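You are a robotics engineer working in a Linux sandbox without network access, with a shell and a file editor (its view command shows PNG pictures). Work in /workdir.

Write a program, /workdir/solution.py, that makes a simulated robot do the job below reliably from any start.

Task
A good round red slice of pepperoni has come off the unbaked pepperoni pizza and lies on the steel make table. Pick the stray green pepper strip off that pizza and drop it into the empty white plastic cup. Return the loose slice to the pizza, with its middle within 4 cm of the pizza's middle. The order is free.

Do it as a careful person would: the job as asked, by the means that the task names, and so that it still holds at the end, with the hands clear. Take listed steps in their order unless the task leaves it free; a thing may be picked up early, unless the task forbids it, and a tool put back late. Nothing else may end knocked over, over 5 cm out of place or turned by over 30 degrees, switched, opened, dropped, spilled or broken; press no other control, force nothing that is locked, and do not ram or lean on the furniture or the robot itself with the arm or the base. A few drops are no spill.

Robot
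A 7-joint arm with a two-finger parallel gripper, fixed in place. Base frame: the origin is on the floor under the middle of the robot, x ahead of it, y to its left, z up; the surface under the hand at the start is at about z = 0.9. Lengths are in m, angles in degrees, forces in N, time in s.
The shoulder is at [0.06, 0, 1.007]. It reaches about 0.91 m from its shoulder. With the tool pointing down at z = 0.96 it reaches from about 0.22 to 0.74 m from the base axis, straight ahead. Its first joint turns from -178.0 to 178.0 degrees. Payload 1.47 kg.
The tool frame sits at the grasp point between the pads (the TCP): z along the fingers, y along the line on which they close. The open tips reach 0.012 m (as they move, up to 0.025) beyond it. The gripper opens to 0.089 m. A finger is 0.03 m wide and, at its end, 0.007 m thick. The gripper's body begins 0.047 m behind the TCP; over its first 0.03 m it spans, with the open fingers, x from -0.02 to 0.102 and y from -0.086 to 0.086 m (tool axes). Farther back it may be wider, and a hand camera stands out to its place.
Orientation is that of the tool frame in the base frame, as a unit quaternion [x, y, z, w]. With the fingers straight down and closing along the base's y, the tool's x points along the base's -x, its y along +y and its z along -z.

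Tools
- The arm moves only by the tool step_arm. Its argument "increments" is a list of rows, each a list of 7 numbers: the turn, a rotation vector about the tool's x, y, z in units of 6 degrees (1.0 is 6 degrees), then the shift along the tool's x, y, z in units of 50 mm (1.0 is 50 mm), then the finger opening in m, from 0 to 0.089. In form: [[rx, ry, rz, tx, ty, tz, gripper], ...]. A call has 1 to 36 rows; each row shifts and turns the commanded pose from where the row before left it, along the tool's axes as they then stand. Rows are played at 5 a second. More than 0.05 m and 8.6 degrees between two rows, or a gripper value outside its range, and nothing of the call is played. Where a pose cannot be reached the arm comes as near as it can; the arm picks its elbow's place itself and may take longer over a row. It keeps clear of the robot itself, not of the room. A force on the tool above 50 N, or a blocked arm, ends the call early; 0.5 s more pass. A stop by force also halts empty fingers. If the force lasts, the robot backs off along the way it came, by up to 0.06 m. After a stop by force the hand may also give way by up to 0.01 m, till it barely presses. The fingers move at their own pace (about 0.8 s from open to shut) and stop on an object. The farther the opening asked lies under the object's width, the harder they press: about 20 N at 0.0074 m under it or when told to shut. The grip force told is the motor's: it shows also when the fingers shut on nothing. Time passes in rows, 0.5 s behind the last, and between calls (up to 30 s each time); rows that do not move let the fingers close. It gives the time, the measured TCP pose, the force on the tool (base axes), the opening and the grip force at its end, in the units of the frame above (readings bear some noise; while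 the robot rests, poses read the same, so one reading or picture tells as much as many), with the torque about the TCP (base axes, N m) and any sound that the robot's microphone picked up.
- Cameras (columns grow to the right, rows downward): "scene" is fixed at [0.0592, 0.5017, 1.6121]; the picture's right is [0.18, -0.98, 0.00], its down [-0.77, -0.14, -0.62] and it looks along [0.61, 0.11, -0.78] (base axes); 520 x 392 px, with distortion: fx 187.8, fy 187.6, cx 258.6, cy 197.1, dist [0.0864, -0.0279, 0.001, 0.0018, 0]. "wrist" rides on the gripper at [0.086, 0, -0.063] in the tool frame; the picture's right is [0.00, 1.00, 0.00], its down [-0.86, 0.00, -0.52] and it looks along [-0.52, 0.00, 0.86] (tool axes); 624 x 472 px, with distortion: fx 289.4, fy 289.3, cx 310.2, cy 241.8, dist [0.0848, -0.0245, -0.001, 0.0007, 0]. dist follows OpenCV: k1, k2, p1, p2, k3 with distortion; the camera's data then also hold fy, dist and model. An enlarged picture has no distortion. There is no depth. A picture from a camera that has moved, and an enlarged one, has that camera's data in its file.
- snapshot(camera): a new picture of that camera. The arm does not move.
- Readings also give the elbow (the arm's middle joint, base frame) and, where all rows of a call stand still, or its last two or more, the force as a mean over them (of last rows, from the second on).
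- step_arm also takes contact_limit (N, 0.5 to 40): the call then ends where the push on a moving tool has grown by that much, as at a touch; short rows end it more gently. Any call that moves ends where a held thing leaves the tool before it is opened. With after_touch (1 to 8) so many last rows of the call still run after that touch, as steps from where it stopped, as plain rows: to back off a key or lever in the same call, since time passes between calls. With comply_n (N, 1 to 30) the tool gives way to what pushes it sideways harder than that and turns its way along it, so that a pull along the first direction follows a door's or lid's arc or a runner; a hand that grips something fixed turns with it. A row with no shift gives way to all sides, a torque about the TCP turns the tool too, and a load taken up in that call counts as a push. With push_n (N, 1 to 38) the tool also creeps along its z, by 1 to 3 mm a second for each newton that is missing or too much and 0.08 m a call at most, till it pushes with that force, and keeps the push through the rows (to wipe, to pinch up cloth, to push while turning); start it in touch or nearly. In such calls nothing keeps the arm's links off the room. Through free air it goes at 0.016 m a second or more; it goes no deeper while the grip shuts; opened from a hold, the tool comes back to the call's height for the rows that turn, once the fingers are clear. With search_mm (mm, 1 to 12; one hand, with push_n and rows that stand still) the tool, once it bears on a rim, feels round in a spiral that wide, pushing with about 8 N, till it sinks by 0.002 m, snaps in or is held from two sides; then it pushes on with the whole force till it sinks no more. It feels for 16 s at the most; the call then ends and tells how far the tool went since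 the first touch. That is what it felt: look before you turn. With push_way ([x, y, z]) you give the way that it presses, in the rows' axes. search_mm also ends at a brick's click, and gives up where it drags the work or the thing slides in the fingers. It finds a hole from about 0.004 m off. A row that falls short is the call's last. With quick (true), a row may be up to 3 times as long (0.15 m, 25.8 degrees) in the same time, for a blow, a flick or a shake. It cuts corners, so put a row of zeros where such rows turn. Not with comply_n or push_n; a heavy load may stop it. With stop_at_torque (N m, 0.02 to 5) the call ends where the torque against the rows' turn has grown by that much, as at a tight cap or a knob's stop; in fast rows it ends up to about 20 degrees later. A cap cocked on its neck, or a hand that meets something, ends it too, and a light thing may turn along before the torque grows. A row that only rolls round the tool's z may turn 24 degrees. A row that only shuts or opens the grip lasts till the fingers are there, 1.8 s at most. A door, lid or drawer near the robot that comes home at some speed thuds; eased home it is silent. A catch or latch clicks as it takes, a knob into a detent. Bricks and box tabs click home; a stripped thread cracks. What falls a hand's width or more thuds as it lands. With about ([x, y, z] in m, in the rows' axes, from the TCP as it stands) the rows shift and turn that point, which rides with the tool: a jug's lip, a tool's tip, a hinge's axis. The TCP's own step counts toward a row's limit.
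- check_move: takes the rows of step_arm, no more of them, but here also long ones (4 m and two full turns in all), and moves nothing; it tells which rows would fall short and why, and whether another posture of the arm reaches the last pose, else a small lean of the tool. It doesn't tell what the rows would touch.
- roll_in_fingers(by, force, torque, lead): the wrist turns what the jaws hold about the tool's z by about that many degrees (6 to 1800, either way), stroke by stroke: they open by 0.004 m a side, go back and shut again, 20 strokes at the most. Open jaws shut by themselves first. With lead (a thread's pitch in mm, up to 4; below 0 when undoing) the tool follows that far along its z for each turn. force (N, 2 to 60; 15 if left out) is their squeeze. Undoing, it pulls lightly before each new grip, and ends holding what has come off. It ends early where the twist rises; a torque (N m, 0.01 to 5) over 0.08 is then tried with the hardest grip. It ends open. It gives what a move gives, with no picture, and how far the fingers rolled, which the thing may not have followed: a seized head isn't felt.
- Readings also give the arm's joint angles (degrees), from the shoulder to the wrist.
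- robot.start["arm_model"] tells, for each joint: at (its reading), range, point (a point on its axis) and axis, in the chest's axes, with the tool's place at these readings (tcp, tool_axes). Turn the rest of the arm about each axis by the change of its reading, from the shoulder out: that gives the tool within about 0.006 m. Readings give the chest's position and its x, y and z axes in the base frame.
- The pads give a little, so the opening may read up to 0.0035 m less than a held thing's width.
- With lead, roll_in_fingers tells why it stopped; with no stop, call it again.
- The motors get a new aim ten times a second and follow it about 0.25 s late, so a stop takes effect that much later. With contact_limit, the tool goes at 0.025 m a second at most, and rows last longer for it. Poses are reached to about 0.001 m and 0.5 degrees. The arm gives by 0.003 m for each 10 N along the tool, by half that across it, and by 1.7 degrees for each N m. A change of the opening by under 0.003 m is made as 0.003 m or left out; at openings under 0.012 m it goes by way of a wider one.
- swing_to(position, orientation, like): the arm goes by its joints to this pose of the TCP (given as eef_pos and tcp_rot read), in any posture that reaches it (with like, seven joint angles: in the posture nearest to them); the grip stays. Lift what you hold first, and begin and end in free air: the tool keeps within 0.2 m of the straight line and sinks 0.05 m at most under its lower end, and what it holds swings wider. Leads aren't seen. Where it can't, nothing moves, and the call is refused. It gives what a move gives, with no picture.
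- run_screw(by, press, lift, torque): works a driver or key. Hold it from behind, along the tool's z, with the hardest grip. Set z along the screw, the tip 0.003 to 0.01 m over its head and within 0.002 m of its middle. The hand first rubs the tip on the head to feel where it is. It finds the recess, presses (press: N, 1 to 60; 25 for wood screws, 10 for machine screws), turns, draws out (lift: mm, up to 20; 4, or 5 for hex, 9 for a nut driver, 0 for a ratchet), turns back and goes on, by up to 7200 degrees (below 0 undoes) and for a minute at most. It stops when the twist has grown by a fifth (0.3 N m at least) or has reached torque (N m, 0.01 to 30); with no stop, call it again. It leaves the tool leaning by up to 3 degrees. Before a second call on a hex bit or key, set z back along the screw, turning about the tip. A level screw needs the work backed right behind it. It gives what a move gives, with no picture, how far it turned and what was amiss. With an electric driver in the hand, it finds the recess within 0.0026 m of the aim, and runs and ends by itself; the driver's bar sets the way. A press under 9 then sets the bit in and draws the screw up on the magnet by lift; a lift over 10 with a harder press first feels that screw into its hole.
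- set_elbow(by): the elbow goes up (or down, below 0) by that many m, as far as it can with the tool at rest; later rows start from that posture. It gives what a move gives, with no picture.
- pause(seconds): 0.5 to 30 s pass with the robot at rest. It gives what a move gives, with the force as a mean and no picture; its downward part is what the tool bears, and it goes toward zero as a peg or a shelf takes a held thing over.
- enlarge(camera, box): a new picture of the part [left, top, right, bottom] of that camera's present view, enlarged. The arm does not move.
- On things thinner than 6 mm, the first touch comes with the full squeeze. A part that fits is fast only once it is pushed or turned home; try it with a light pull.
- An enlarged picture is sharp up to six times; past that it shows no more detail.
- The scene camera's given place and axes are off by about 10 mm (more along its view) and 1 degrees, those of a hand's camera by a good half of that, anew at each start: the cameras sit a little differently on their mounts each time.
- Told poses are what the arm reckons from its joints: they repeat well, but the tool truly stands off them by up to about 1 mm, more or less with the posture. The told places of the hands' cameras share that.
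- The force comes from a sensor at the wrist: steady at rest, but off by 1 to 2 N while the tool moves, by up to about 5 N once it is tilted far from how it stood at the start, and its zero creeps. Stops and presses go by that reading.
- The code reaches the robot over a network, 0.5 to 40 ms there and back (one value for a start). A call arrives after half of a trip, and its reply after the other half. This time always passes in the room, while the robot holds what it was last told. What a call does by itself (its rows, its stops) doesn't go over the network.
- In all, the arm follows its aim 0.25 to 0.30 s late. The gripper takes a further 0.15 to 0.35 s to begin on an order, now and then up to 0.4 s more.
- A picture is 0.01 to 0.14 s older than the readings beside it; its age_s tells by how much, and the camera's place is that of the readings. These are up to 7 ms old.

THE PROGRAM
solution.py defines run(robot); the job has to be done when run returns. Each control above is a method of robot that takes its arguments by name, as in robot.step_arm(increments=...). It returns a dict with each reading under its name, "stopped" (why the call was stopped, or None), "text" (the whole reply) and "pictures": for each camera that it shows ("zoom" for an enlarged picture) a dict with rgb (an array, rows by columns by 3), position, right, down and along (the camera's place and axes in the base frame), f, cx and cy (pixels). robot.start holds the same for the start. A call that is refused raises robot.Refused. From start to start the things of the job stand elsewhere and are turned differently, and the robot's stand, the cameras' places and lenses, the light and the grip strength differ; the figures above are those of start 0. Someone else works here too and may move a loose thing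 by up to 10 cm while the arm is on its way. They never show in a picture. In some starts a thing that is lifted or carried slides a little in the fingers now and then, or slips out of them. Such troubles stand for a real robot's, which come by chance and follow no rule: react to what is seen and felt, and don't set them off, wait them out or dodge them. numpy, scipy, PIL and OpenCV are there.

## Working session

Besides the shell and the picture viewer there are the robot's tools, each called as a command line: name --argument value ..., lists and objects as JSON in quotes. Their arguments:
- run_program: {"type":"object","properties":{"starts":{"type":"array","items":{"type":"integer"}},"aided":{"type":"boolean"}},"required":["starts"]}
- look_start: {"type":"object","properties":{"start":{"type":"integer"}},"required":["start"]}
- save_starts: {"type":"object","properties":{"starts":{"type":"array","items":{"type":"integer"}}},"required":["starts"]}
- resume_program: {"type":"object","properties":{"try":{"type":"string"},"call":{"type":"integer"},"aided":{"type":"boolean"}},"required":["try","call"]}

Start 0 reads:
clock: 0.0
eef_pos: [0.3226, 0.2216, 1.2505]
tcp_rot: [-0.001, 1.0, 0.0, 0.0]
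force: [0.0, 0.0, 0.0]
moment: [0.0, 0.0, 0.0]
finger_gap: 0.0887
gripper_force: 0.1
joint angles: [44.2, -15.1, -3.0, 84.3, -0.8, 110.7, -139.0]
elbow: [0.044, -0.0199, 1.3039]
chest position: [0.0001, 0.0001, 1.007]
chest axes: [[1.0, 0.0004, 0.0], [-0.0004, 1.0, 0.0], [0.0, 0.0, 1.0]]
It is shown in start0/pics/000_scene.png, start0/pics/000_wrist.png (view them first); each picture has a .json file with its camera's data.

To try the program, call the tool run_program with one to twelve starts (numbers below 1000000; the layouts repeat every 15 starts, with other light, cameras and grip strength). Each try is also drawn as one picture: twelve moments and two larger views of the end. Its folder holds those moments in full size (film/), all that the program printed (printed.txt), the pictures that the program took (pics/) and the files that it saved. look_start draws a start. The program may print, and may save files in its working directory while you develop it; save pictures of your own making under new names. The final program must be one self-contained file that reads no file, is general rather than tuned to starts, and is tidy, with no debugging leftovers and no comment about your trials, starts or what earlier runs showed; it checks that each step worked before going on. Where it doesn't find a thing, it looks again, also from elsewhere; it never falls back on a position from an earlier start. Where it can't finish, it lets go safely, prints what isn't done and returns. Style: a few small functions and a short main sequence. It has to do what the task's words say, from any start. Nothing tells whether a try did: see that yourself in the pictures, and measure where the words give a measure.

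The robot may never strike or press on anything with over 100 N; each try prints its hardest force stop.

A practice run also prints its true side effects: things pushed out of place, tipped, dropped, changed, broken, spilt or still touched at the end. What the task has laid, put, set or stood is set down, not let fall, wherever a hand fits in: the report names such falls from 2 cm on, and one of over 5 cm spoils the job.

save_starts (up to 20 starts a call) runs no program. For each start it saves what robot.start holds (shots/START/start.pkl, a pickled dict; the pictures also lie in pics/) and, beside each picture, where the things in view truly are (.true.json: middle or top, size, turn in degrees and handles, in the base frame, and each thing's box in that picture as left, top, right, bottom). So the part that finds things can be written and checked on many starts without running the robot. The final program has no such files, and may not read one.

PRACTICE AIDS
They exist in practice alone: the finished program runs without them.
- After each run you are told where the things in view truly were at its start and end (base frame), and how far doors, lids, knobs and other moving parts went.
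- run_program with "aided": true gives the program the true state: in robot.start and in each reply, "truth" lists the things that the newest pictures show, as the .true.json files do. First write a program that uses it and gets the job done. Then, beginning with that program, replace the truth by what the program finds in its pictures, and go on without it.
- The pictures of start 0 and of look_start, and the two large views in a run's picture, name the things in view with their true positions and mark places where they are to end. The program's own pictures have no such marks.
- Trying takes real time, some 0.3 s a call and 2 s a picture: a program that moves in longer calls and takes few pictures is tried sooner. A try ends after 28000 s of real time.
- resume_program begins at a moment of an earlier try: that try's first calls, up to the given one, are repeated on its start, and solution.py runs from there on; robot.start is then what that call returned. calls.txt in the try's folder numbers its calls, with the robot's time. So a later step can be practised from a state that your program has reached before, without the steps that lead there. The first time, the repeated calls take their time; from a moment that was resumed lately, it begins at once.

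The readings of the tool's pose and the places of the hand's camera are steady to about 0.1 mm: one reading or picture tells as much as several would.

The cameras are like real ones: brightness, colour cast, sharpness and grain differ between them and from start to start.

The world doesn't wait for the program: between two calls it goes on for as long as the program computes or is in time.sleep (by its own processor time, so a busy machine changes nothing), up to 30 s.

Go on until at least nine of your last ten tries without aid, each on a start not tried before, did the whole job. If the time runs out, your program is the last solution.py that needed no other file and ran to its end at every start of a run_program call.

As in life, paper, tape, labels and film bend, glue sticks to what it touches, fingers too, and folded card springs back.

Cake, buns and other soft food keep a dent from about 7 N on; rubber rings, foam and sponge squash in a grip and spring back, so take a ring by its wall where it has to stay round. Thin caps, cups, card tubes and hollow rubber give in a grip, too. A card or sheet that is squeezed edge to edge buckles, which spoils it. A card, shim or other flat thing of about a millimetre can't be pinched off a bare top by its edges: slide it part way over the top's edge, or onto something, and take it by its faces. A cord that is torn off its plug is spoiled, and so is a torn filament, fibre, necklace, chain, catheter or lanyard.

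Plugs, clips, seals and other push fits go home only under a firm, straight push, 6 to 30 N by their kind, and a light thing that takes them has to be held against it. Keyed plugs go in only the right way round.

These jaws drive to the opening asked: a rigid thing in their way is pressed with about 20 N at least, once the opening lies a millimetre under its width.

```bash
cd /workdir; ls -laR . | head -50; cat start0/pics/*.json; nproc; python3 -c "import cv2, scipy, numpy; print(cv2.__version__, scipy.__version__, numpy.__version__)"
```

```text
.:
total 16
drwxr-xr-x  4 agent agent 4096 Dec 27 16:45 .
drwxr-xr-x 22 root  root  4096 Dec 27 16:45 ..
drwxr-xr-x  2 agent agent 4096 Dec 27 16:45 pics
drwxr-xr-x  3 agent agent 4096 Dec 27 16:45 start0

./pics:
total 8
drwxr-xr-x 2 agent agent 4096 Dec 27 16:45 .
drwxr-xr-x 4 agent agent 4096 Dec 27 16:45 ..

./start0:
total 12
drwxr-xr-x 3 agent agent 4096 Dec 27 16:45 .
drwxr-xr-x 4 agent agent 4096 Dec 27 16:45 ..
drwxr-xr-x 2 agent agent 4096 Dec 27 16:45 pics

./start0/pics:
total 756
drwxr-xr-x 2 agent agent   4096 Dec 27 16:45 .
drwxr-xr-x 3 agent agent   4096 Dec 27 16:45 ..
-rw-r--r-- 1 agent agent    273 Jan  1  1970 000_scene.json
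-rw-r--r-- 1 agent agent 281474 Jan  1  1970 000_scene.png
-rw-r--r-- 1 agent agent    271 Jan  1  1970 000_wrist.json
-rw-r--r-- 1 agent agent 473257 Jan  1  1970 000_wrist.png
{"position": [0.0592, 0.5017, 1.6121], "right": [0.178, -0.984, 0.0], "down": [-0.7709, -0.1395, -0.6215], "along": [0.6116, 0.1106, -0.7834], "f": 187.8, "cx": 258.6, "cy": 197.1, "fy": 187.6, "dist": [0.0864, -0.0279, 0.001, 0.0018, 0], "model": "radial", "age_s": 0.076}{"position": [0.2366, 0.221, 1.3138], "right": [-0.0016, 1.0, 0.0012], "down": [0.8551, 0.0008, 0.5184], "along": [0.5184, 0.002, -0.8551], "f": 289.4, "cx": 310.2, "cy": 241.8, "fy": 289.3, "dist": [0.0848, -0.0245, -0.001, 0.0007, 0], "model": "radial", "age_s": 0.036}2
4.12.0 1.16.1 2.3.5
```

View /workdir/start0/pics/000_scene.png

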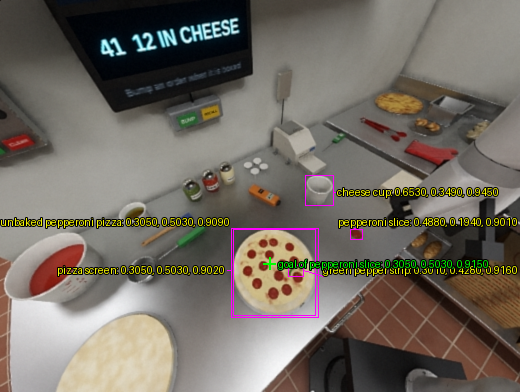

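View /workdir/start0/pics/000_wrist.png

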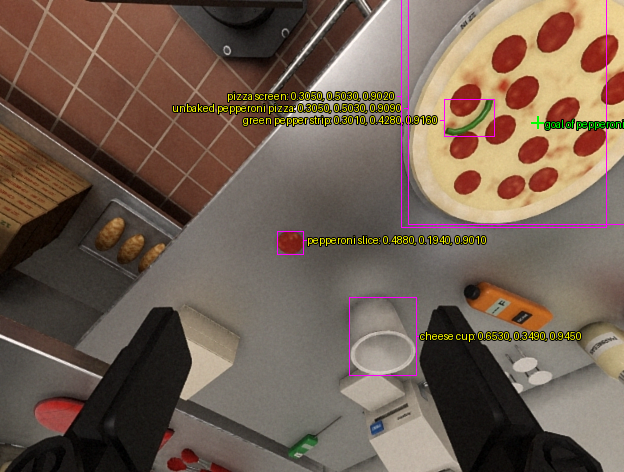

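save_starts --starts '[0,1,2,3,4,5,6,7,8,9,10,11,12,13,14,15,16,17,18,19]'

```text
shots/0: start.pkl, pics/000_scene.true.json, pics/000_wrist.true.json
shots/1: start.pkl, pics/000_scene.true.json, pics/000_wrist.true.json
shots/2: start.pkl, pics/000_scene.true.json, pics/000_wrist.true.json
shots/3: start.pkl, pics/000_scene.true.json, pics/000_wrist.true.json
shots/4: start.pkl, pics/000_scene.true.json, pics/000_wrist.true.json
shots/5: start.pkl, pics/000_scene.true.json, pics/000_wrist.true.json
shots/6: start.pkl, pics/000_scene.true.json, pics/000_wrist.true.json
shots/7: start.pkl, pics/000_scene.true.json, pics/000_wrist.true.json
shots/8: start.pkl, pics/000_scene.true.json, pics/000_wrist.true.json
shots/9: start.pkl, pics/000_scene.true.json, pics/000_wrist.true.json
shots/10: start.pkl, pics/000_scene.true.json, pics/000_wrist.true.json
shots/11: start.pkl, pics/000_scene.true.json, pics/000_wrist.true.json
shots/12: start.pkl, pics/000_scene.true.json, pics/000_wrist.true.json
shots/13: start.pkl, pics/000_scene.true.json, pics/000_wrist.true.json
shots/14: start.pkl, pics/000_scene.true.json, pics/000_wrist.true.json
shots/15: start.pkl, pics/000_scene.true.json, pics/000_wrist.true.json
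shots/16: start.pkl, pics/000_scene.true.json, pics/000_wrist.true.json
shots/17: start.pkl, pics/000_scene.true.json, pics/000_wrist.true.json
shots/18: start.pkl, pics/000_scene.true.json, pics/000_wrist.true.json
shots/19: start.pkl, pics/000_scene.true.json, pics/000_wrist.true.json
```

```bash
cd /workdir; ls -R shots/0; cat shots/0/pics/*.true.json; python3 -c "
import pickle
d=pickle.load(open('shots/0/start.pkl','rb'))
for k,v in d.items():
    if k=='pictures':
        for c,p in v.items():
            print(c,{a:(b if a!='rgb' else b.shape) for a,b in p.items()})
    else: print(k,':',v)
"
```

```text
shots/0:
pics
start.pkl

shots/0/pics:
000_scene.json
000_scene.png
000_scene.true.json
000_wrist.json
000_wrist.png
000_wrist.true.json
{"time_s": 0.0, "things": [{"name": "green pepper strip", "centre": [0.301, 0.428, 0.916], "size": [0.058, 0.017, 0.008], "yaw": -51.0, "tilt": 0, "foot_top_z": [0.912, 0.92], "box": [288, 265, 303, 276]}, {"name": "cheese cup", "centre": [0.653, 0.349, 0.945], "size": [0.1, 0.1, 0.09], "yaw": 40.0, "tilt": 0, "foot_top_z": [0.9, 0.99], "box": [305, 175, 333, 205]}, {"name": "pepperoni slice", "centre": [0.488, 0.194, 0.901], "size": [0.044, 0.044, 0.003], "yaw": 86.0, "tilt": 0, "foot_top_z": [0.9, 0.903], "box": [350, 229, 362, 239]}, {"name": "unbaked pepperoni pizza", "centre": [0.305, 0.503, 0.909], "size": [0.286, 0.286, 0.011], "yaw": 20.0, "tilt": 0, "foot_top_z": [0.904, 0.915], "box": [233, 229, 315, 315]}, {"name": "pizza screen", "centre": [0.305, 0.503, 0.902], "size": [0.305, 0.305, 0.004], "yaw": -45.0, "tilt": 0, "foot_top_z": [0.9, 0.904], "box": [231, 228, 318, 317]}]}{"time_s": 0.0, "things": [{"name": "green pepper strip", "centre": [0.301, 0.428, 0.916], "size": [0.058, 0.017, 0.008], "yaw": -51.0, "tilt":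 0, "foot_top_z": [0.912, 0.92], "box": [444, 99, 494, 136]}, {"name": "cheese cup", "centre": [0.653, 0.349, 0.945], "size": [0.1, 0.1, 0.09], "yaw": 40.0, "tilt": 0, "foot_top_z": [0.9, 0.99], "box": [349, 297, 416, 375]}, {"name": "pepperoni slice", "centre": [0.488, 0.194, 0.901], "size": [0.044, 0.044, 0.003], "yaw": 86.0, "tilt": 0, "foot_top_z": [0.9, 0.903], "box": [277, 231, 303, 254]}, {"name": "unbaked pepperoni pizza", "centre": [0.305, 0.503, 0.909], "size": [0.286, 0.286, 0.011], "yaw": 20.0, "tilt": 0, "foot_top_z": [0.904, 0.915], "box": [408, -8, 640, 224]}, {"name": "pizza screen", "centre": [0.305, 0.503, 0.902], "size": [0.305, 0.305, 0.004], "yaw": -45.0, "tilt": 0, "foot_top_z": [0.9, 0.904], "box": [401, -7, 606, 227]}]}stopped : None
text : clock: 0.0
eef_pos: [0.3226, 0.2216, 1.2505]
tcp_rot: [-0.001, 1.0, 0.0, 0.0]
force: [0.0, 0.0, 0.0]
moment: [0.0, 0.0, 0.0]
finger_gap: 0.0887
gripper_force: 0.1
joint angles: [44.2, -15.1, -3.0, 84.3, -0.8, 110.7, -139.0]
elbow: [0.044, -0.0199, 1.3039]
chest position: [0.0001, 0.0001, 1.007]
chest axes: [[1.0, 0.0004, 0.0], [-0.0004, 1.0, 0.0], [0.0, 0.0, 1.0]]
clock : 0.0
eef_pos : [0.3226, 0.2216, 1.2505]
tcp_rot : [-0.001, 1.0, 0.0, 0.0]
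force : [0.0, 0.0, 0.0]
moment : [0.0, 0.0, 0.0]
finger_gap : 0.0887
gripper_force : 0.1
joint angles : [44.2, -15.1, -3.0, 84.3, -0.8, 110.7, -139.0]
elbow : [0.044, -0.0199, 1.3039]
chest position : [0.0001, 0.0001, 1.007]
chest axes : [[1.0, 0.0004, 0.0], [-0.0004, 1.0, 0.0], [0.0, 0.0, 1.0]]
scene {'position': array([0.0592, 0.5017, 1.6121]), 'right': array([ 0.178, -0.984,  0.   ]), 'down': array([-0.7709, -0.1395, -0.6215]), 'along': array([ 0.6116,  0.1106, -0.7834]), 'f': 187.8, 'cx': 258.6, 'cy': 197.1, 'fy': 187.6, 'dist': array([ 0.0864, -0.0279,  0.001 ,  0.0018,  0.    ]), 'model': 'radial', 'age_s': 0.076, 'rgb': (392, 520, 3)}
wrist {'position': array([0.2366, 0.221 , 1.3138]), 'right': array([-0.0016,  1.    ,  0.0012]), 'down': array([8.551e-01, 8.000e-04, 5.184e-01]), 'along': array([ 0.5184,  0.002 , -0.8551]), 'f': 289.4, 'cx': 310.2, 'cy': 241.8, 'fy': 289.3, 'dist': array([ 0.0848, -0.0245, -0.001 ,  0.0007,  0.    ]), 'model': 'radial', 'age_s': 0.036, 'rgb': (472, 624, 3)}
arm_model : {'at': [44.17, -15.07, -2.99, 84.32, -0.83, 110.69, -139.04], 'range': [[-175.0, 175.0], [-116.0, 118.0], [-175.0, 175.0], [-3.0, 181.0], [-175.0, 175.0], [-95.0, 178.0], [-175.0, 175.0]], 'point': [[0.06, 0.0, 0.0], [0.06, 0.0, 0.0], [0.0053, -0.0531, 0.2829], [0.0436, -0.0198, 0.2966], [0.2654, 0.1715, 0.4903], [0.2654, 0.1715, 0.4903], [0.3228, 0.2214, 0.3933]], 'axis': [[0.0, 0.0, 1.0], [-0.6968, 0.7173, 0.0], [-0.1865, -0.1812, 0.9656], [-0.6598, 0.7514, 0.0136], [0.7059, 0.6135, 0.354], [-0.6559, 0.7548, -0.0001], [0.0006, 0.0004, -1.0]], 'slides': [False, False, False, False, False, False, False], 'tcp': [0.3229, 0.2215, 0.2435], 'tool_axes': [[-1.0, -0.0005, -0.0006], [-0.0005, 1.0, 0.0004], [0.0006, 0.0004, -1.0]]}
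```

```bash
cd /workdir; cat > ov.py <<'E'
import pickle, json, numpy as np, cv2
ims=[];ws=[]
for s in range(20):
    d=pickle.load(open(f'shots/{s}/start.pkl','rb'))
    T={}
    for c in ('scene','wrist'):
        for t in json.load(open(f'shots/{s}/pics/000_{c}.true.json'))['things']:
            T.setdefault(t['name'],dict(t,cams=[]))['cams'].append(c[0])
    print(s,d['eef_pos'],d['tcp_rot'],d['joint angles'],d['pictures']['scene']['position'],d['pictures']['scene']['along'],d['pictures']['scene']['f'],d['pictures']['wrist']['f'])
    for n,t in T.items(): print('    ',n,t['centre'],t['size'],t['yaw'],t['foot_top_z'],t['cams'], round(float(np.hypot(*t['centre'][:2])),3))
    a=d['pictures']['scene']['rgb'].copy();cv2.putText(a,str(s),(5,25),0,0.8,(255,255,0),2);ims.append(a)
    a=d['pictures']['wrist']['rgb'].copy();cv2.putText(a,str(s),(5,25),0,0.8,(255,255,0),2);ws.append(a)
print(set(i.shape for i in ims),set(i.shape for i in ws))
def grid(l,n): return np.vstack([np.hstack(l[i:i+n]) for i in range(0,len(l),n)])
cv2.imwrite('ov_s0.png',grid(ims[:9],3)[...,::-1]);cv2.imwrite('ov_s1.png',grid(ims[9:18],3)[...,::-1])
cv2.imwrite('ov_w0.png',grid(ws[:9],3)[...,::-1]);cv2.imwrite('ov_w1.png',grid(ws[9:18],3)[...,::-1])
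E
python3 ov.py
```

```text
0 [0.3226, 0.2216, 1.2505] [-0.001, 1.0, 0.0, 0.0] [44.2, -15.1, -3.0, 84.3, -0.8, 110.7, -139.0] [0.0592 0.5017 1.6121] [ 0.6116  0.1106 -0.7834] 187.8 289.4
     green pepper strip [0.301, 0.428, 0.916] [0.058, 0.017, 0.008] -51.0 [0.912, 0.92] ['s', 'w'] 0.523
     cheese cup [0.653, 0.349, 0.945] [0.1, 0.1, 0.09] 40.0 [0.9, 0.99] ['s', 'w'] 0.74
     pepperoni slice [0.488, 0.194, 0.901] [0.044, 0.044, 0.003] 86.0 [0.9, 0.903] ['s', 'w'] 0.525
     unbaked pepperoni pizza [0.305, 0.503, 0.909] [0.286, 0.286, 0.011] 20.0 [0.904, 0.915] ['s', 'w'] 0.588
     pizza screen [0.305, 0.503, 0.902] [0.305, 0.305, 0.004] -45.0 [0.9, 0.904] ['s', 'w'] 0.588
1 [0.2003, 0.344, 1.2164] [0.0, 1.0, 0.0, 0.0] [66.5, -13.5, 1.0, 89.3, 0.2, 104.2, -112.4] [0.3949 0.4945 1.4507] [-0.3335 -0.3668 -0.8684] 183.5 289.4
     green pepper strip [0.355, 0.387, 0.916] [0.058, 0.017, 0.008] -51.0 [0.912, 0.92] ['s', 'w'] 0.525
     cheese cup [0.686, 0.263, 0.945] [0.1, 0.1, 0.09] 14.0 [0.9, 0.99] ['s', 'w'] 0.735
     pepperoni slice [0.568, 0.316, 0.901] [0.044, 0.044, 0.003] 143.0 [0.9, 0.903] ['s', 'w'] 0.65
     unbaked pepperoni pizza [0.358, 0.462, 0.909] [0.286, 0.286, 0.011] 20.0 [0.904, 0.915] ['s', 'w'] 0.584
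     pizza screen [0.358, 0.462, 0.902] [0.305, 0.305, 0.004] -45.0 [0.9, 0.904] ['s', 'w'] 0.584
2 [0.3162, 0.0494, 1.2747] [-0.001, 1.0, 0.001, 0.0] [66.3, -33.0, -26.6, 87.3, -16.6, 121.6, -145.4] [0.2233 0.6421 1.6114] [ 0.2196 -0.5182 -0.8266] 199.8 289.4
     green pepper strip [0.324, 0.348, 0.916] [0.058, 0.017, 0.008] -51.0 [0.912, 0.92] ['s', 'w'] 0.475
     cheese cup [0.622, 0.27, 0.945] [0.1, 0.1, 0.09] 151.0 [0.9, 0.99] ['s', 'w'] 0.678
     pepperoni slice [0.571, 0.142, 0.901] [0.044, 0.044, 0.003] 23.0 [0.9, 0.903] ['s', 'w'] 0.588
     unbaked pepperoni pizza [0.327, 0.422, 0.909] [0.286, 0.286, 0.011] 20.0 [0.904, 0.915] ['s', 'w'] 0.534
3 [0.2954, 0.1232, 1.2041] [-0.001, 1.0, 0.0, -0.001] [62.5, -36.6, -18.5, 106.6, -11.4, 108.3, -136.3] [0.0549 0.6439 1.611 ] [ 0.3231 -0.402  -0.8567] 227.4 289.4
     green pepper strip [0.175, 0.497, 0.916] [0.058, 0.017, 0.008] -51.0 [0.912, 0.92] ['s', 'w'] 0.527
     cheese cup [0.576, 0.483, 0.945] [0.1, 0.1, 0.09] -178.0 [0.9, 0.99] ['s', 'w'] 0.752
     pepperoni slice [0.399, 0.405, 0.901] [0.044, 0.044, 0.003] -38.0 [0.9, 0.903] ['s', 'w'] 0.569
     unbaked pepperoni pizza [0.178, 0.571, 0.909] [0.286, 0.286, 0.011] 20.0 [0.904, 0.915] ['s', 'w'] 0.598
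4 [0.2872, 0.4015, 1.1814] [-0.001, 1.0, 0.0, 0.0] [57.0, 1.2, 3.5, 80.0, -0.1, 98.8, -119.5] [0.4009 0.4968 1.4492] [ 0.0568 -0.2105 -0.976 ] 205.9 289.4
     green pepper strip [0.263, 0.461, 0.916] [0.058, 0.017, 0.008] -51.0 [0.912, 0.92] ['s', 'w'] 0.531
     cheese cup [0.551, 0.292, 0.945] [0.1, 0.1, 0.09] 12.0 [0.9, 0.99] ['s', 'w'] 0.624
     pepperoni slice [0.524, 0.145, 0.901] [0.044, 0.044, 0.003] 23.0 [0.9, 0.903] ['s', 'w'] 0.544
     unbaked pepperoni pizza [0.266, 0.535, 0.909] [0.286, 0.286, 0.011] 20.0 [0.904, 0.915] ['s', 'w'] 0.597
     pizza screen [0.266, 0.535, 0.902] [0.305, 0.305, 0.004] -45.0 [0.9, 0.904] ['s', 'w'] 0.597Traceback (most recent call last):
  File "/workdir/ov.py", line 10, in <module>
    for n,t in T.items(): print('    ',n,t['centre'],t['size'],t['yaw'],t['foot_top_z'],t['cams'], round(float(np.hypot(*t['centre'][:2])),3))
                                                     ~^^^^^^^^
KeyError: 'size'
```

View /workdir/ov_s0.png

```text
The path /workdir/ov_s0.png does not exist. Please provide a valid path.
```

View /workdir/ov_s1.png

```text
The path /workdir/ov_s1.png does not exist. Please provide a valid path.
```

```bash
cd /workdir; cat shots/5/pics/*.true.json; echo; sed -i "s/t\['size'\],t\['yaw'\],t\['foot_top_z'\]/t.get('size'),t.get('yaw'),t.get('foot_top_z')/" ov.py; python3 ov.py | tail -n +30
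```

```text
{"time_s": 0.0, "things": [{"name": "green pepper strip", "centre": [0.218, 0.453, 0.916], "size": [0.058, 0.017, 0.008], "yaw": -51.0, "tilt": 0, "foot_top_z": [0.912, 0.92], "box": [306, 258, 326, 269]}, {"name": "cheese cup", "centre": [0.619, 0.282, 0.945], "size": [0.1, 0.1, 0.09], "yaw": -111.0, "tilt": 0, "foot_top_z": [0.9, 0.99], "box": [129, 248, 181, 293]}, {"name": "pepperoni slice", "centre": [0.463, 0.149, 0.901], "size": [0.044, 0.044, 0.003], "yaw": 114.0, "tilt": 0, "foot_top_z": [0.9, 0.903], "box": [193, 209, 208, 221]}, {"name": "unbaked pepperoni pizza", "centre": [0.222, 0.528, 0.909], "size": [0.286, 0.286, 0.011], "yaw": 20.0, "tilt": 0, "foot_top_z": [0.904, 0.915], "box": [276, 239, 387, 358]}]}{"time_s": 0.0, "things": [{"name": "green pepper strip", "centre": [0.218, 0.453, 0.916], "size": [0.058, 0.017, 0.008], "yaw": -51.0, "tilt": 0, "foot_top_z": [0.912, 0.92], "box": [452, 106, 496, 138]}, {"name": "cheese cup", "centre": [0.619, 0.282, 0.945], "size": [0.1, 0.1, 0.09], "yaw": -111.0, "tilt": 0, "foot_top_z": [0.9, 0.99], "box": [313, 305, 370, 375]}, {"name": "pepperoni slice", "centre": [0.463, 0.149, 0.901], "size": [0.044, 0.044, 0.003], "yaw": 114.0, "tilt": 0, "foot_top_z": [0.9, 0.903], "box": [261, 253, 284, 272]}, {"name": "unbaked pepperoni pizza", "centre": [0.222, 0.528, 0.909], "size": [0.286, 0.286, 0.011], "yaw": 20.0, "tilt": 0, "foot_top_z": [0.904, 0.915], "box": [418, -8, 640, 219]}]}
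     infrared thermometer [0.576, 0.613, 0.916] [0.05, 0.162, 0.032] 155.0 [0.9, 0.932] ['s', 'w'] 0.841
     infrared thermometer button [0.585, 0.632, 0.935] None None None ['s', 'w'] 0.861
5 [0.2261, 0.2275, 1.2921] [0.002, 1.0, 0.0, 0.0] [52.9, -20.2, 0.6, 80.0, 0.2, 120.1, -126.2] [0.3969 0.4939 1.6104] [-0.2043 -0.4028 -0.8922] 237.1 289.4
     green pepper strip [0.218, 0.453, 0.916] [0.058, 0.017, 0.008] -51.0 [0.912, 0.92] ['s', 'w'] 0.503
     cheese cup [0.619, 0.282, 0.945] [0.1, 0.1, 0.09] -111.0 [0.9, 0.99] ['s', 'w'] 0.68
     pepperoni slice [0.463, 0.149, 0.901] [0.044, 0.044, 0.003] 114.0 [0.9, 0.903] ['s', 'w'] 0.486
     unbaked pepperoni pizza [0.222, 0.528, 0.909] [0.286, 0.286, 0.011] 20.0 [0.904, 0.915] ['s', 'w'] 0.573
6 [0.3133, 0.0661, 1.3006] [0.0, 1.0, 0.0, 0.001] [69.9, -28.2, -27.5, 78.8, -15.7, 125.6, -144.0] [0.0561 0.4966 1.6105] [ 0.4037 -0.2289 -0.8858] 191.0 289.4
     green pepper strip [0.204, 0.402, 0.916] [0.058, 0.017, 0.008] -51.0 [0.912, 0.92] ['s', 'w'] 0.451
     cheese cup [0.696, 0.294, 0.945] [0.1, 0.1, 0.09] 83.0 [0.9, 0.99] ['s', 'w'] 0.756
     pepperoni slice [0.53, 0.182, 0.901] [0.044, 0.044, 0.003] 17.0 [0.9, 0.903] ['s', 'w'] 0.56
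     unbaked pepperoni pizza [0.208, 0.477, 0.909] [0.286, 0.286, 0.011] 20.0 [0.904, 0.915] ['s', 'w'] 0.52
7 [0.2943, 0.1273, 1.3002] [0.0, 1.0, 0.0, 0.0] [62.0, -23.5, -18.5, 79.0, -8.7, 123.1, -139.9] [0.3975 0.6387 1.4543] [-0.1674 -0.7519 -0.6377] 188.6 289.4
     green pepper strip [0.321, 0.421, 0.916] [0.058, 0.017, 0.008] -51.0 [0.912, 0.92] ['s', 'w'] 0.529
     cheese cup [0.51, 0.147, 0.945] [0.1, 0.1, 0.09] -138.0 [0.9, 0.99] ['s', 'w'] 0.531
     pepperoni slice [0.582, 0.271, 0.901] [0.044, 0.044, 0.003] 12.0 [0.9, 0.903] ['s', 'w'] 0.642
     unbaked pepperoni pizza [0.324, 0.496, 0.909] [0.286, 0.286, 0.011] 20.0 [0.904, 0.915] ['s', 'w'] 0.592
8 [0.29, 0.1361, 1.211] [-0.001, 1.0, 0.0, 0.001] [58.4, -34.5, -15.0, 105.0, -8.9, 108.3, -136.9] [0.0564 0.6442 1.6115] [ 0.4231 -0.3873 -0.8191] 211.2 289.4
     green pepper strip [0.257, 0.344, 0.916] [0.058, 0.017, 0.008] -51.0 [0.912, 0.92] ['s', 'w'] 0.429
     cheese cup [0.675, 0.222, 0.945] [0.1, 0.1, 0.09] -18.0 [0.9, 0.99] ['s', 'w'] 0.711
     pepperoni slice [0.496, 0.085, 0.901] [0.044, 0.044, 0.003] 110.0 [0.9, 0.903] ['s', 'w'] 0.503
     unbaked pepperoni pizza [0.261, 0.418, 0.909] [0.286, 0.286, 0.011] 20.0 [0.904, 0.915] ['s', 'w'] 0.493
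     pizza screen [0.261, 0.418, 0.902] [0.305, 0.305, 0.004] -45.0 [0.9, 0.904] ['s', 'w'] 0.493
9 [0.2127, 0.3288, 1.2846] [0.0, 1.0, 0.0, 0.0] [63.5, -6.5, 1.4, 68.9, 0.2, 117.6, -115.1] [0.0592 0.6438 1.4537] [ 0.6121 -0.4101 -0.6761] 189.7 289.4
     green pepper strip [0.288, 0.384, 0.916] [0.058, 0.017, 0.008] -51.0 [0.912, 0.92] ['s', 'w'] 0.48
     cheese cup [0.644, 0.213, 0.945] [0.1, 0.1, 0.09] -98.0 [0.9, 0.99] ['s', 'w'] 0.678
     pepperoni slice [0.478, 0.06, 0.901] [0.044, 0.044, 0.003] 65.0 [0.9, 0.903] ['s', 'w'] 0.482
     unbaked pepperoni pizza [0.291, 0.458, 0.909] [0.286, 0.286, 0.011] 20.0 [0.904, 0.915] ['s', 'w'] 0.543
     pizza screen [0.291, 0.458, 0.902] [0.305, 0.305, 0.004] -45.0 [0.9, 0.904] ['s', 'w'] 0.543
10 [0.3189, -0.0305, 1.2923] [0.0, 1.0, 0.0, 0.0] [-89.3, -38.5, 33.0, 80.0, 26.5, 130.6, 135.6] [0.0521 0.6395 1.6133] [ 0.1438 -0.6998 -0.6997] 194.4 289.4
     green pepper strip [0.323, 0.419, 0.916] [0.058, 0.017, 0.008] -51.0 [0.912, 0.92] ['s', 'w'] 0.529
     cheese cup [0.746, 0.303, 0.945] [0.1, 0.1, 0.09] 8.0 [0.9, 0.99] ['s', 'w'] 0.805
     pepperoni slice [0.571, 0.182, 0.901] [0.044, 0.044, 0.003] 106.0 [0.9, 0.903] ['s', 'w'] 0.599
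     unbaked pepperoni pizza [0.327, 0.494, 0.909] [0.286, 0.286, 0.011] 20.0 [0.904, 0.915] ['s', 'w'] 0.592
11 [0.3834, 0.0776, 1.2127] [0.0, 1.0, -0.001, -0.001] [71.2, -29.4, -35.8, 95.6, -17.7, 108.2, -146.6] [0.0569 0.6461 1.6111] [ 0.4562 -0.2595 -0.8512] 194.6 289.4
     green pepper strip [0.167, 0.365, 0.916] [0.058, 0.017, 0.008] -51.0 [0.912, 0.92] ['s', 'w'] 0.401
     cheese cup [0.396, 0.273, 0.945] [0.1, 0.1, 0.09] -152.0 [0.9, 0.99] ['s', 'w'] 0.481
     pepperoni slice [0.525, 0.165, 0.901] [0.044, 0.044, 0.003] -160.0 [0.9, 0.903] ['s', 'w'] 0.55
     unbaked pepperoni pizza [0.17, 0.439, 0.909] [0.286, 0.286, 0.011] 20.0 [0.904, 0.915] ['s', 'w'] 0.471
     takeaway wing box lid [0.65, -0.015, 0.958] None None None ['s', 'w'] 0.65
     takeaway wing box [0.651, -0.014, 0.92] [0.15, 0.13, 0.04] -45.0 [0.9, 0.94] ['s', 'w'] 0.651
12 [0.299, 0.1145, 1.2652] [0.0, 1.0, 0.0, 0.0] [66.8, -30.5, -21.3, 90.3, -12.1, 118.0, -137.4] [0.0574 0.4975 1.6109] [ 0.491  -0.1661 -0.8552] 200.0 289.4
     green pepper strip [0.224, 0.377, 0.916] [0.058, 0.017, 0.008] -51.0 [0.912, 0.92] ['s', 'w'] 0.439
     cheese cup [0.539, 0.125, 0.945] [0.1, 0.1, 0.09] -133.0 [0.9, 0.99] ['s', 'w'] 0.553
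     pepperoni slice [0.461, 0.248, 0.901] [0.044, 0.044, 0.003] 127.0 [0.9, 0.903] ['s', 'w'] 0.523
     unbaked pepperoni pizza [0.228, 0.451, 0.909] [0.286, 0.286, 0.011] 20.0 [0.904, 0.915] ['s', 'w'] 0.505
13 [0.2108, 0.2415, 1.2895] [0.0, 1.0, 0.0, 0.0] [53.8, -20.1, 2.6, 80.5, 1.0, 119.5, -123.3] [0.3958 0.5002 1.6094] [-0.2805  0.0172 -0.9597] 214.4 289.4
     green pepper strip [0.157, 0.515, 0.916] [0.058, 0.017, 0.008] -51.0 [0.912, 0.92] ['s', 'w'] 0.538
     cheese cup [0.496, 0.482, 0.945] [0.1, 0.1, 0.09] 25.0 [0.9, 0.99] ['s', 'w'] 0.692
     pepperoni slice [0.323, 0.247, 0.901] [0.044, 0.044, 0.003] -28.0 [0.9, 0.903] ['s', 'w'] 0.407
     unbaked pepperoni pizza [0.16, 0.589, 0.909] [0.286, 0.286, 0.011] 20.0 [0.904, 0.915] ['s', 'w'] 0.61
14 [0.1282, 0.2932, 1.2913] [-0.001, 1.0, 0.0, 0.0] [75.9, -17.0, 0.6, 77.6, 0.2, 119.4, -103.4] [0.3976 0.494  1.6102] [-0.1626 -0.4001 -0.902 ] 202.3 289.4
     green pepper strip [0.261, 0.459, 0.916] [0.058, 0.017, 0.008] -51.0 [0.912, 0.92] ['s', 'w'] 0.528
     cheese cup [0.582, 0.185, 0.945] [0.1, 0.1, 0.09] 78.0 [0.9, 0.99] ['s', 'w'] 0.611
     pepperoni slice [0.396, 0.163, 0.901] [0.044, 0.044, 0.003] -81.0 [0.9, 0.903] ['s', 'w'] 0.428
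     unbaked pepperoni pizza [0.264, 0.533, 0.909] [0.286, 0.286, 0.011] 20.0 [0.904, 0.915] ['s', 'w'] 0.595
15 [0.1707, 0.3522, 1.2084] [-0.001, 1.0, -0.001, 0.001] [72.3, -14.7, 0.2, 91.9, 0.0, 102.9, -107.5] [0.3962 0.4937 1.4507] [-0.2502 -0.4193 -0.8727] 191.7 289.4
     green pepper strip [0.301, 0.428, 0.916] [0.058, 0.017, 0.008] -51.0 [0.912, 0.92] ['s', 'w'] 0.523
     cheese cup [0.653, 0.349, 0.945] [0.1, 0.1, 0.09] 40.0 [0.9, 0.99] ['s', 'w'] 0.74
     pepperoni slice [0.488, 0.194, 0.901] [0.044, 0.044, 0.003] 86.0 [0.9, 0.903] ['s', 'w'] 0.525
     unbaked pepperoni pizza [0.305, 0.503, 0.909] [0.286, 0.286, 0.011] 20.0 [0.904, 0.915] ['s', 'w'] 0.588
     pizza screen [0.305, 0.503, 0.902] [0.305, 0.305, 0.004] -45.0 [0.9, 0.904] ['s', 'w'] 0.588
16 [0.4058, 0.1026, 1.2242] [-0.001, 1.0, 0.001, 0.0] [80.1, -24.0, -43.1, 88.3, -17.0, 108.8, -146.2] [0.0611 0.6465 1.4543] [ 0.7353 -0.2305 -0.6373] 184.3 289.4
     green pepper strip [0.355, 0.387, 0.916] [0.058, 0.017, 0.008] -51.0 [0.912, 0.92] ['s', 'w'] 0.525
     cheese cup [0.686, 0.263, 0.945] [0.1, 0.1, 0.09] 14.0 [0.9, 0.99] ['s', 'w'] 0.735
     pepperoni slice [0.568, 0.316, 0.901] [0.044, 0.044, 0.003] 143.0 [0.9, 0.903] ['s', 'w'] 0.65
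     unbaked pepperoni pizza [0.358, 0.462, 0.909] [0.286, 0.286, 0.011] 20.0 [0.904, 0.915] ['s', 'w'] 0.584
     takeaway wing box lid [0.72, 0.056, 0.958] None None None ['s', 'w'] 0.722
     takeaway wing box [0.721, 0.057, 0.92] [0.15, 0.13, 0.04] -45.0 [0.9, 0.94] ['s', 'w'] 0.723
17 [0.2071, 0.2448, 1.297] [0.0, 1.0, 0.001, 0.0] [58.5, -18.8, 0.3, 77.8, 0.1, 120.9, -121.1] [0.3953 0.4982 1.6097] [-0.3119 -0.121  -0.9424] 195.8 289.4
     green pepper strip [0.324, 0.348, 0.916] [0.058, 0.017, 0.008] -51.0 [0.912, 0.92] ['s', 'w'] 0.475
     cheese cup [0.622, 0.27, 0.945] [0.1, 0.1, 0.09] 151.0 [0.9, 0.99] ['s', 'w'] 0.678
     pepperoni slice [0.571, 0.142, 0.901] [0.044, 0.044, 0.003] 23.0 [0.9, 0.903] ['s', 'w'] 0.588
     unbaked pepperoni pizza [0.327, 0.422, 0.909] [0.286, 0.286, 0.011] 20.0 [0.904, 0.915] ['s', 'w'] 0.534
     pizza screen [0.327, 0.422, 0.902] [0.305, 0.305, 0.004] -45.0 [0.9, 0.904] ['s', 'w'] 0.534
18 [0.2022, 0.2484, 1.2868] [0.0, 1.0, 0.001, 0.001] [59.9, -20.4, 0.2, 81.4, 0.1, 118.8, -119.9] [ 0.3962 -0.488   1.4555] [-0.255   0.7936 -0.5524] 233.3 289.4
     green pepper strip [0.175, 0.497, 0.916] [0.058, 0.017, 0.008] -51.0 [0.912, 0.92] ['s', 'w'] 0.527
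     cheese cup [0.576, 0.483, 0.945] [0.1, 0.1, 0.09] -178.0 [0.9, 0.99] ['s', 'w'] 0.752
     pepperoni slice [0.399, 0.405, 0.901] [0.044, 0.044, 0.003] -38.0 [0.9, 0.903] ['s', 'w'] 0.569
     unbaked pepperoni pizza [0.178, 0.571, 0.909] [0.286, 0.286, 0.011] 20.0 [0.904, 0.915] ['s', 'w'] 0.598
19 [0.215, 0.2365, 1.2918] [-0.001, 1.0, 0.001, 0.0] [53.1, -20.1, 2.2, 80.1, 1.0, 119.9, -124.5] [0.4004 0.6406 1.6121] [ 0.0215 -0.6263 -0.7793] 227.8 289.4
     green pepper strip [0.263, 0.461, 0.916] [0.058, 0.017, 0.008] -51.0 [0.912, 0.92] ['s', 'w'] 0.531
     cheese cup [0.551, 0.292, 0.945] [0.1, 0.1, 0.09] 12.0 [0.9, 0.99] ['s', 'w'] 0.624
     pepperoni slice [0.524, 0.145, 0.901] [0.044, 0.044, 0.003] 23.0 [0.9, 0.903] ['s', 'w'] 0.544
     unbaked pepperoni pizza [0.266, 0.535, 0.909] [0.286, 0.286, 0.011] 20.0 [0.904, 0.915] ['s', 'w'] 0.597
{(392, 520, 3)} {(472, 624, 3)}
```

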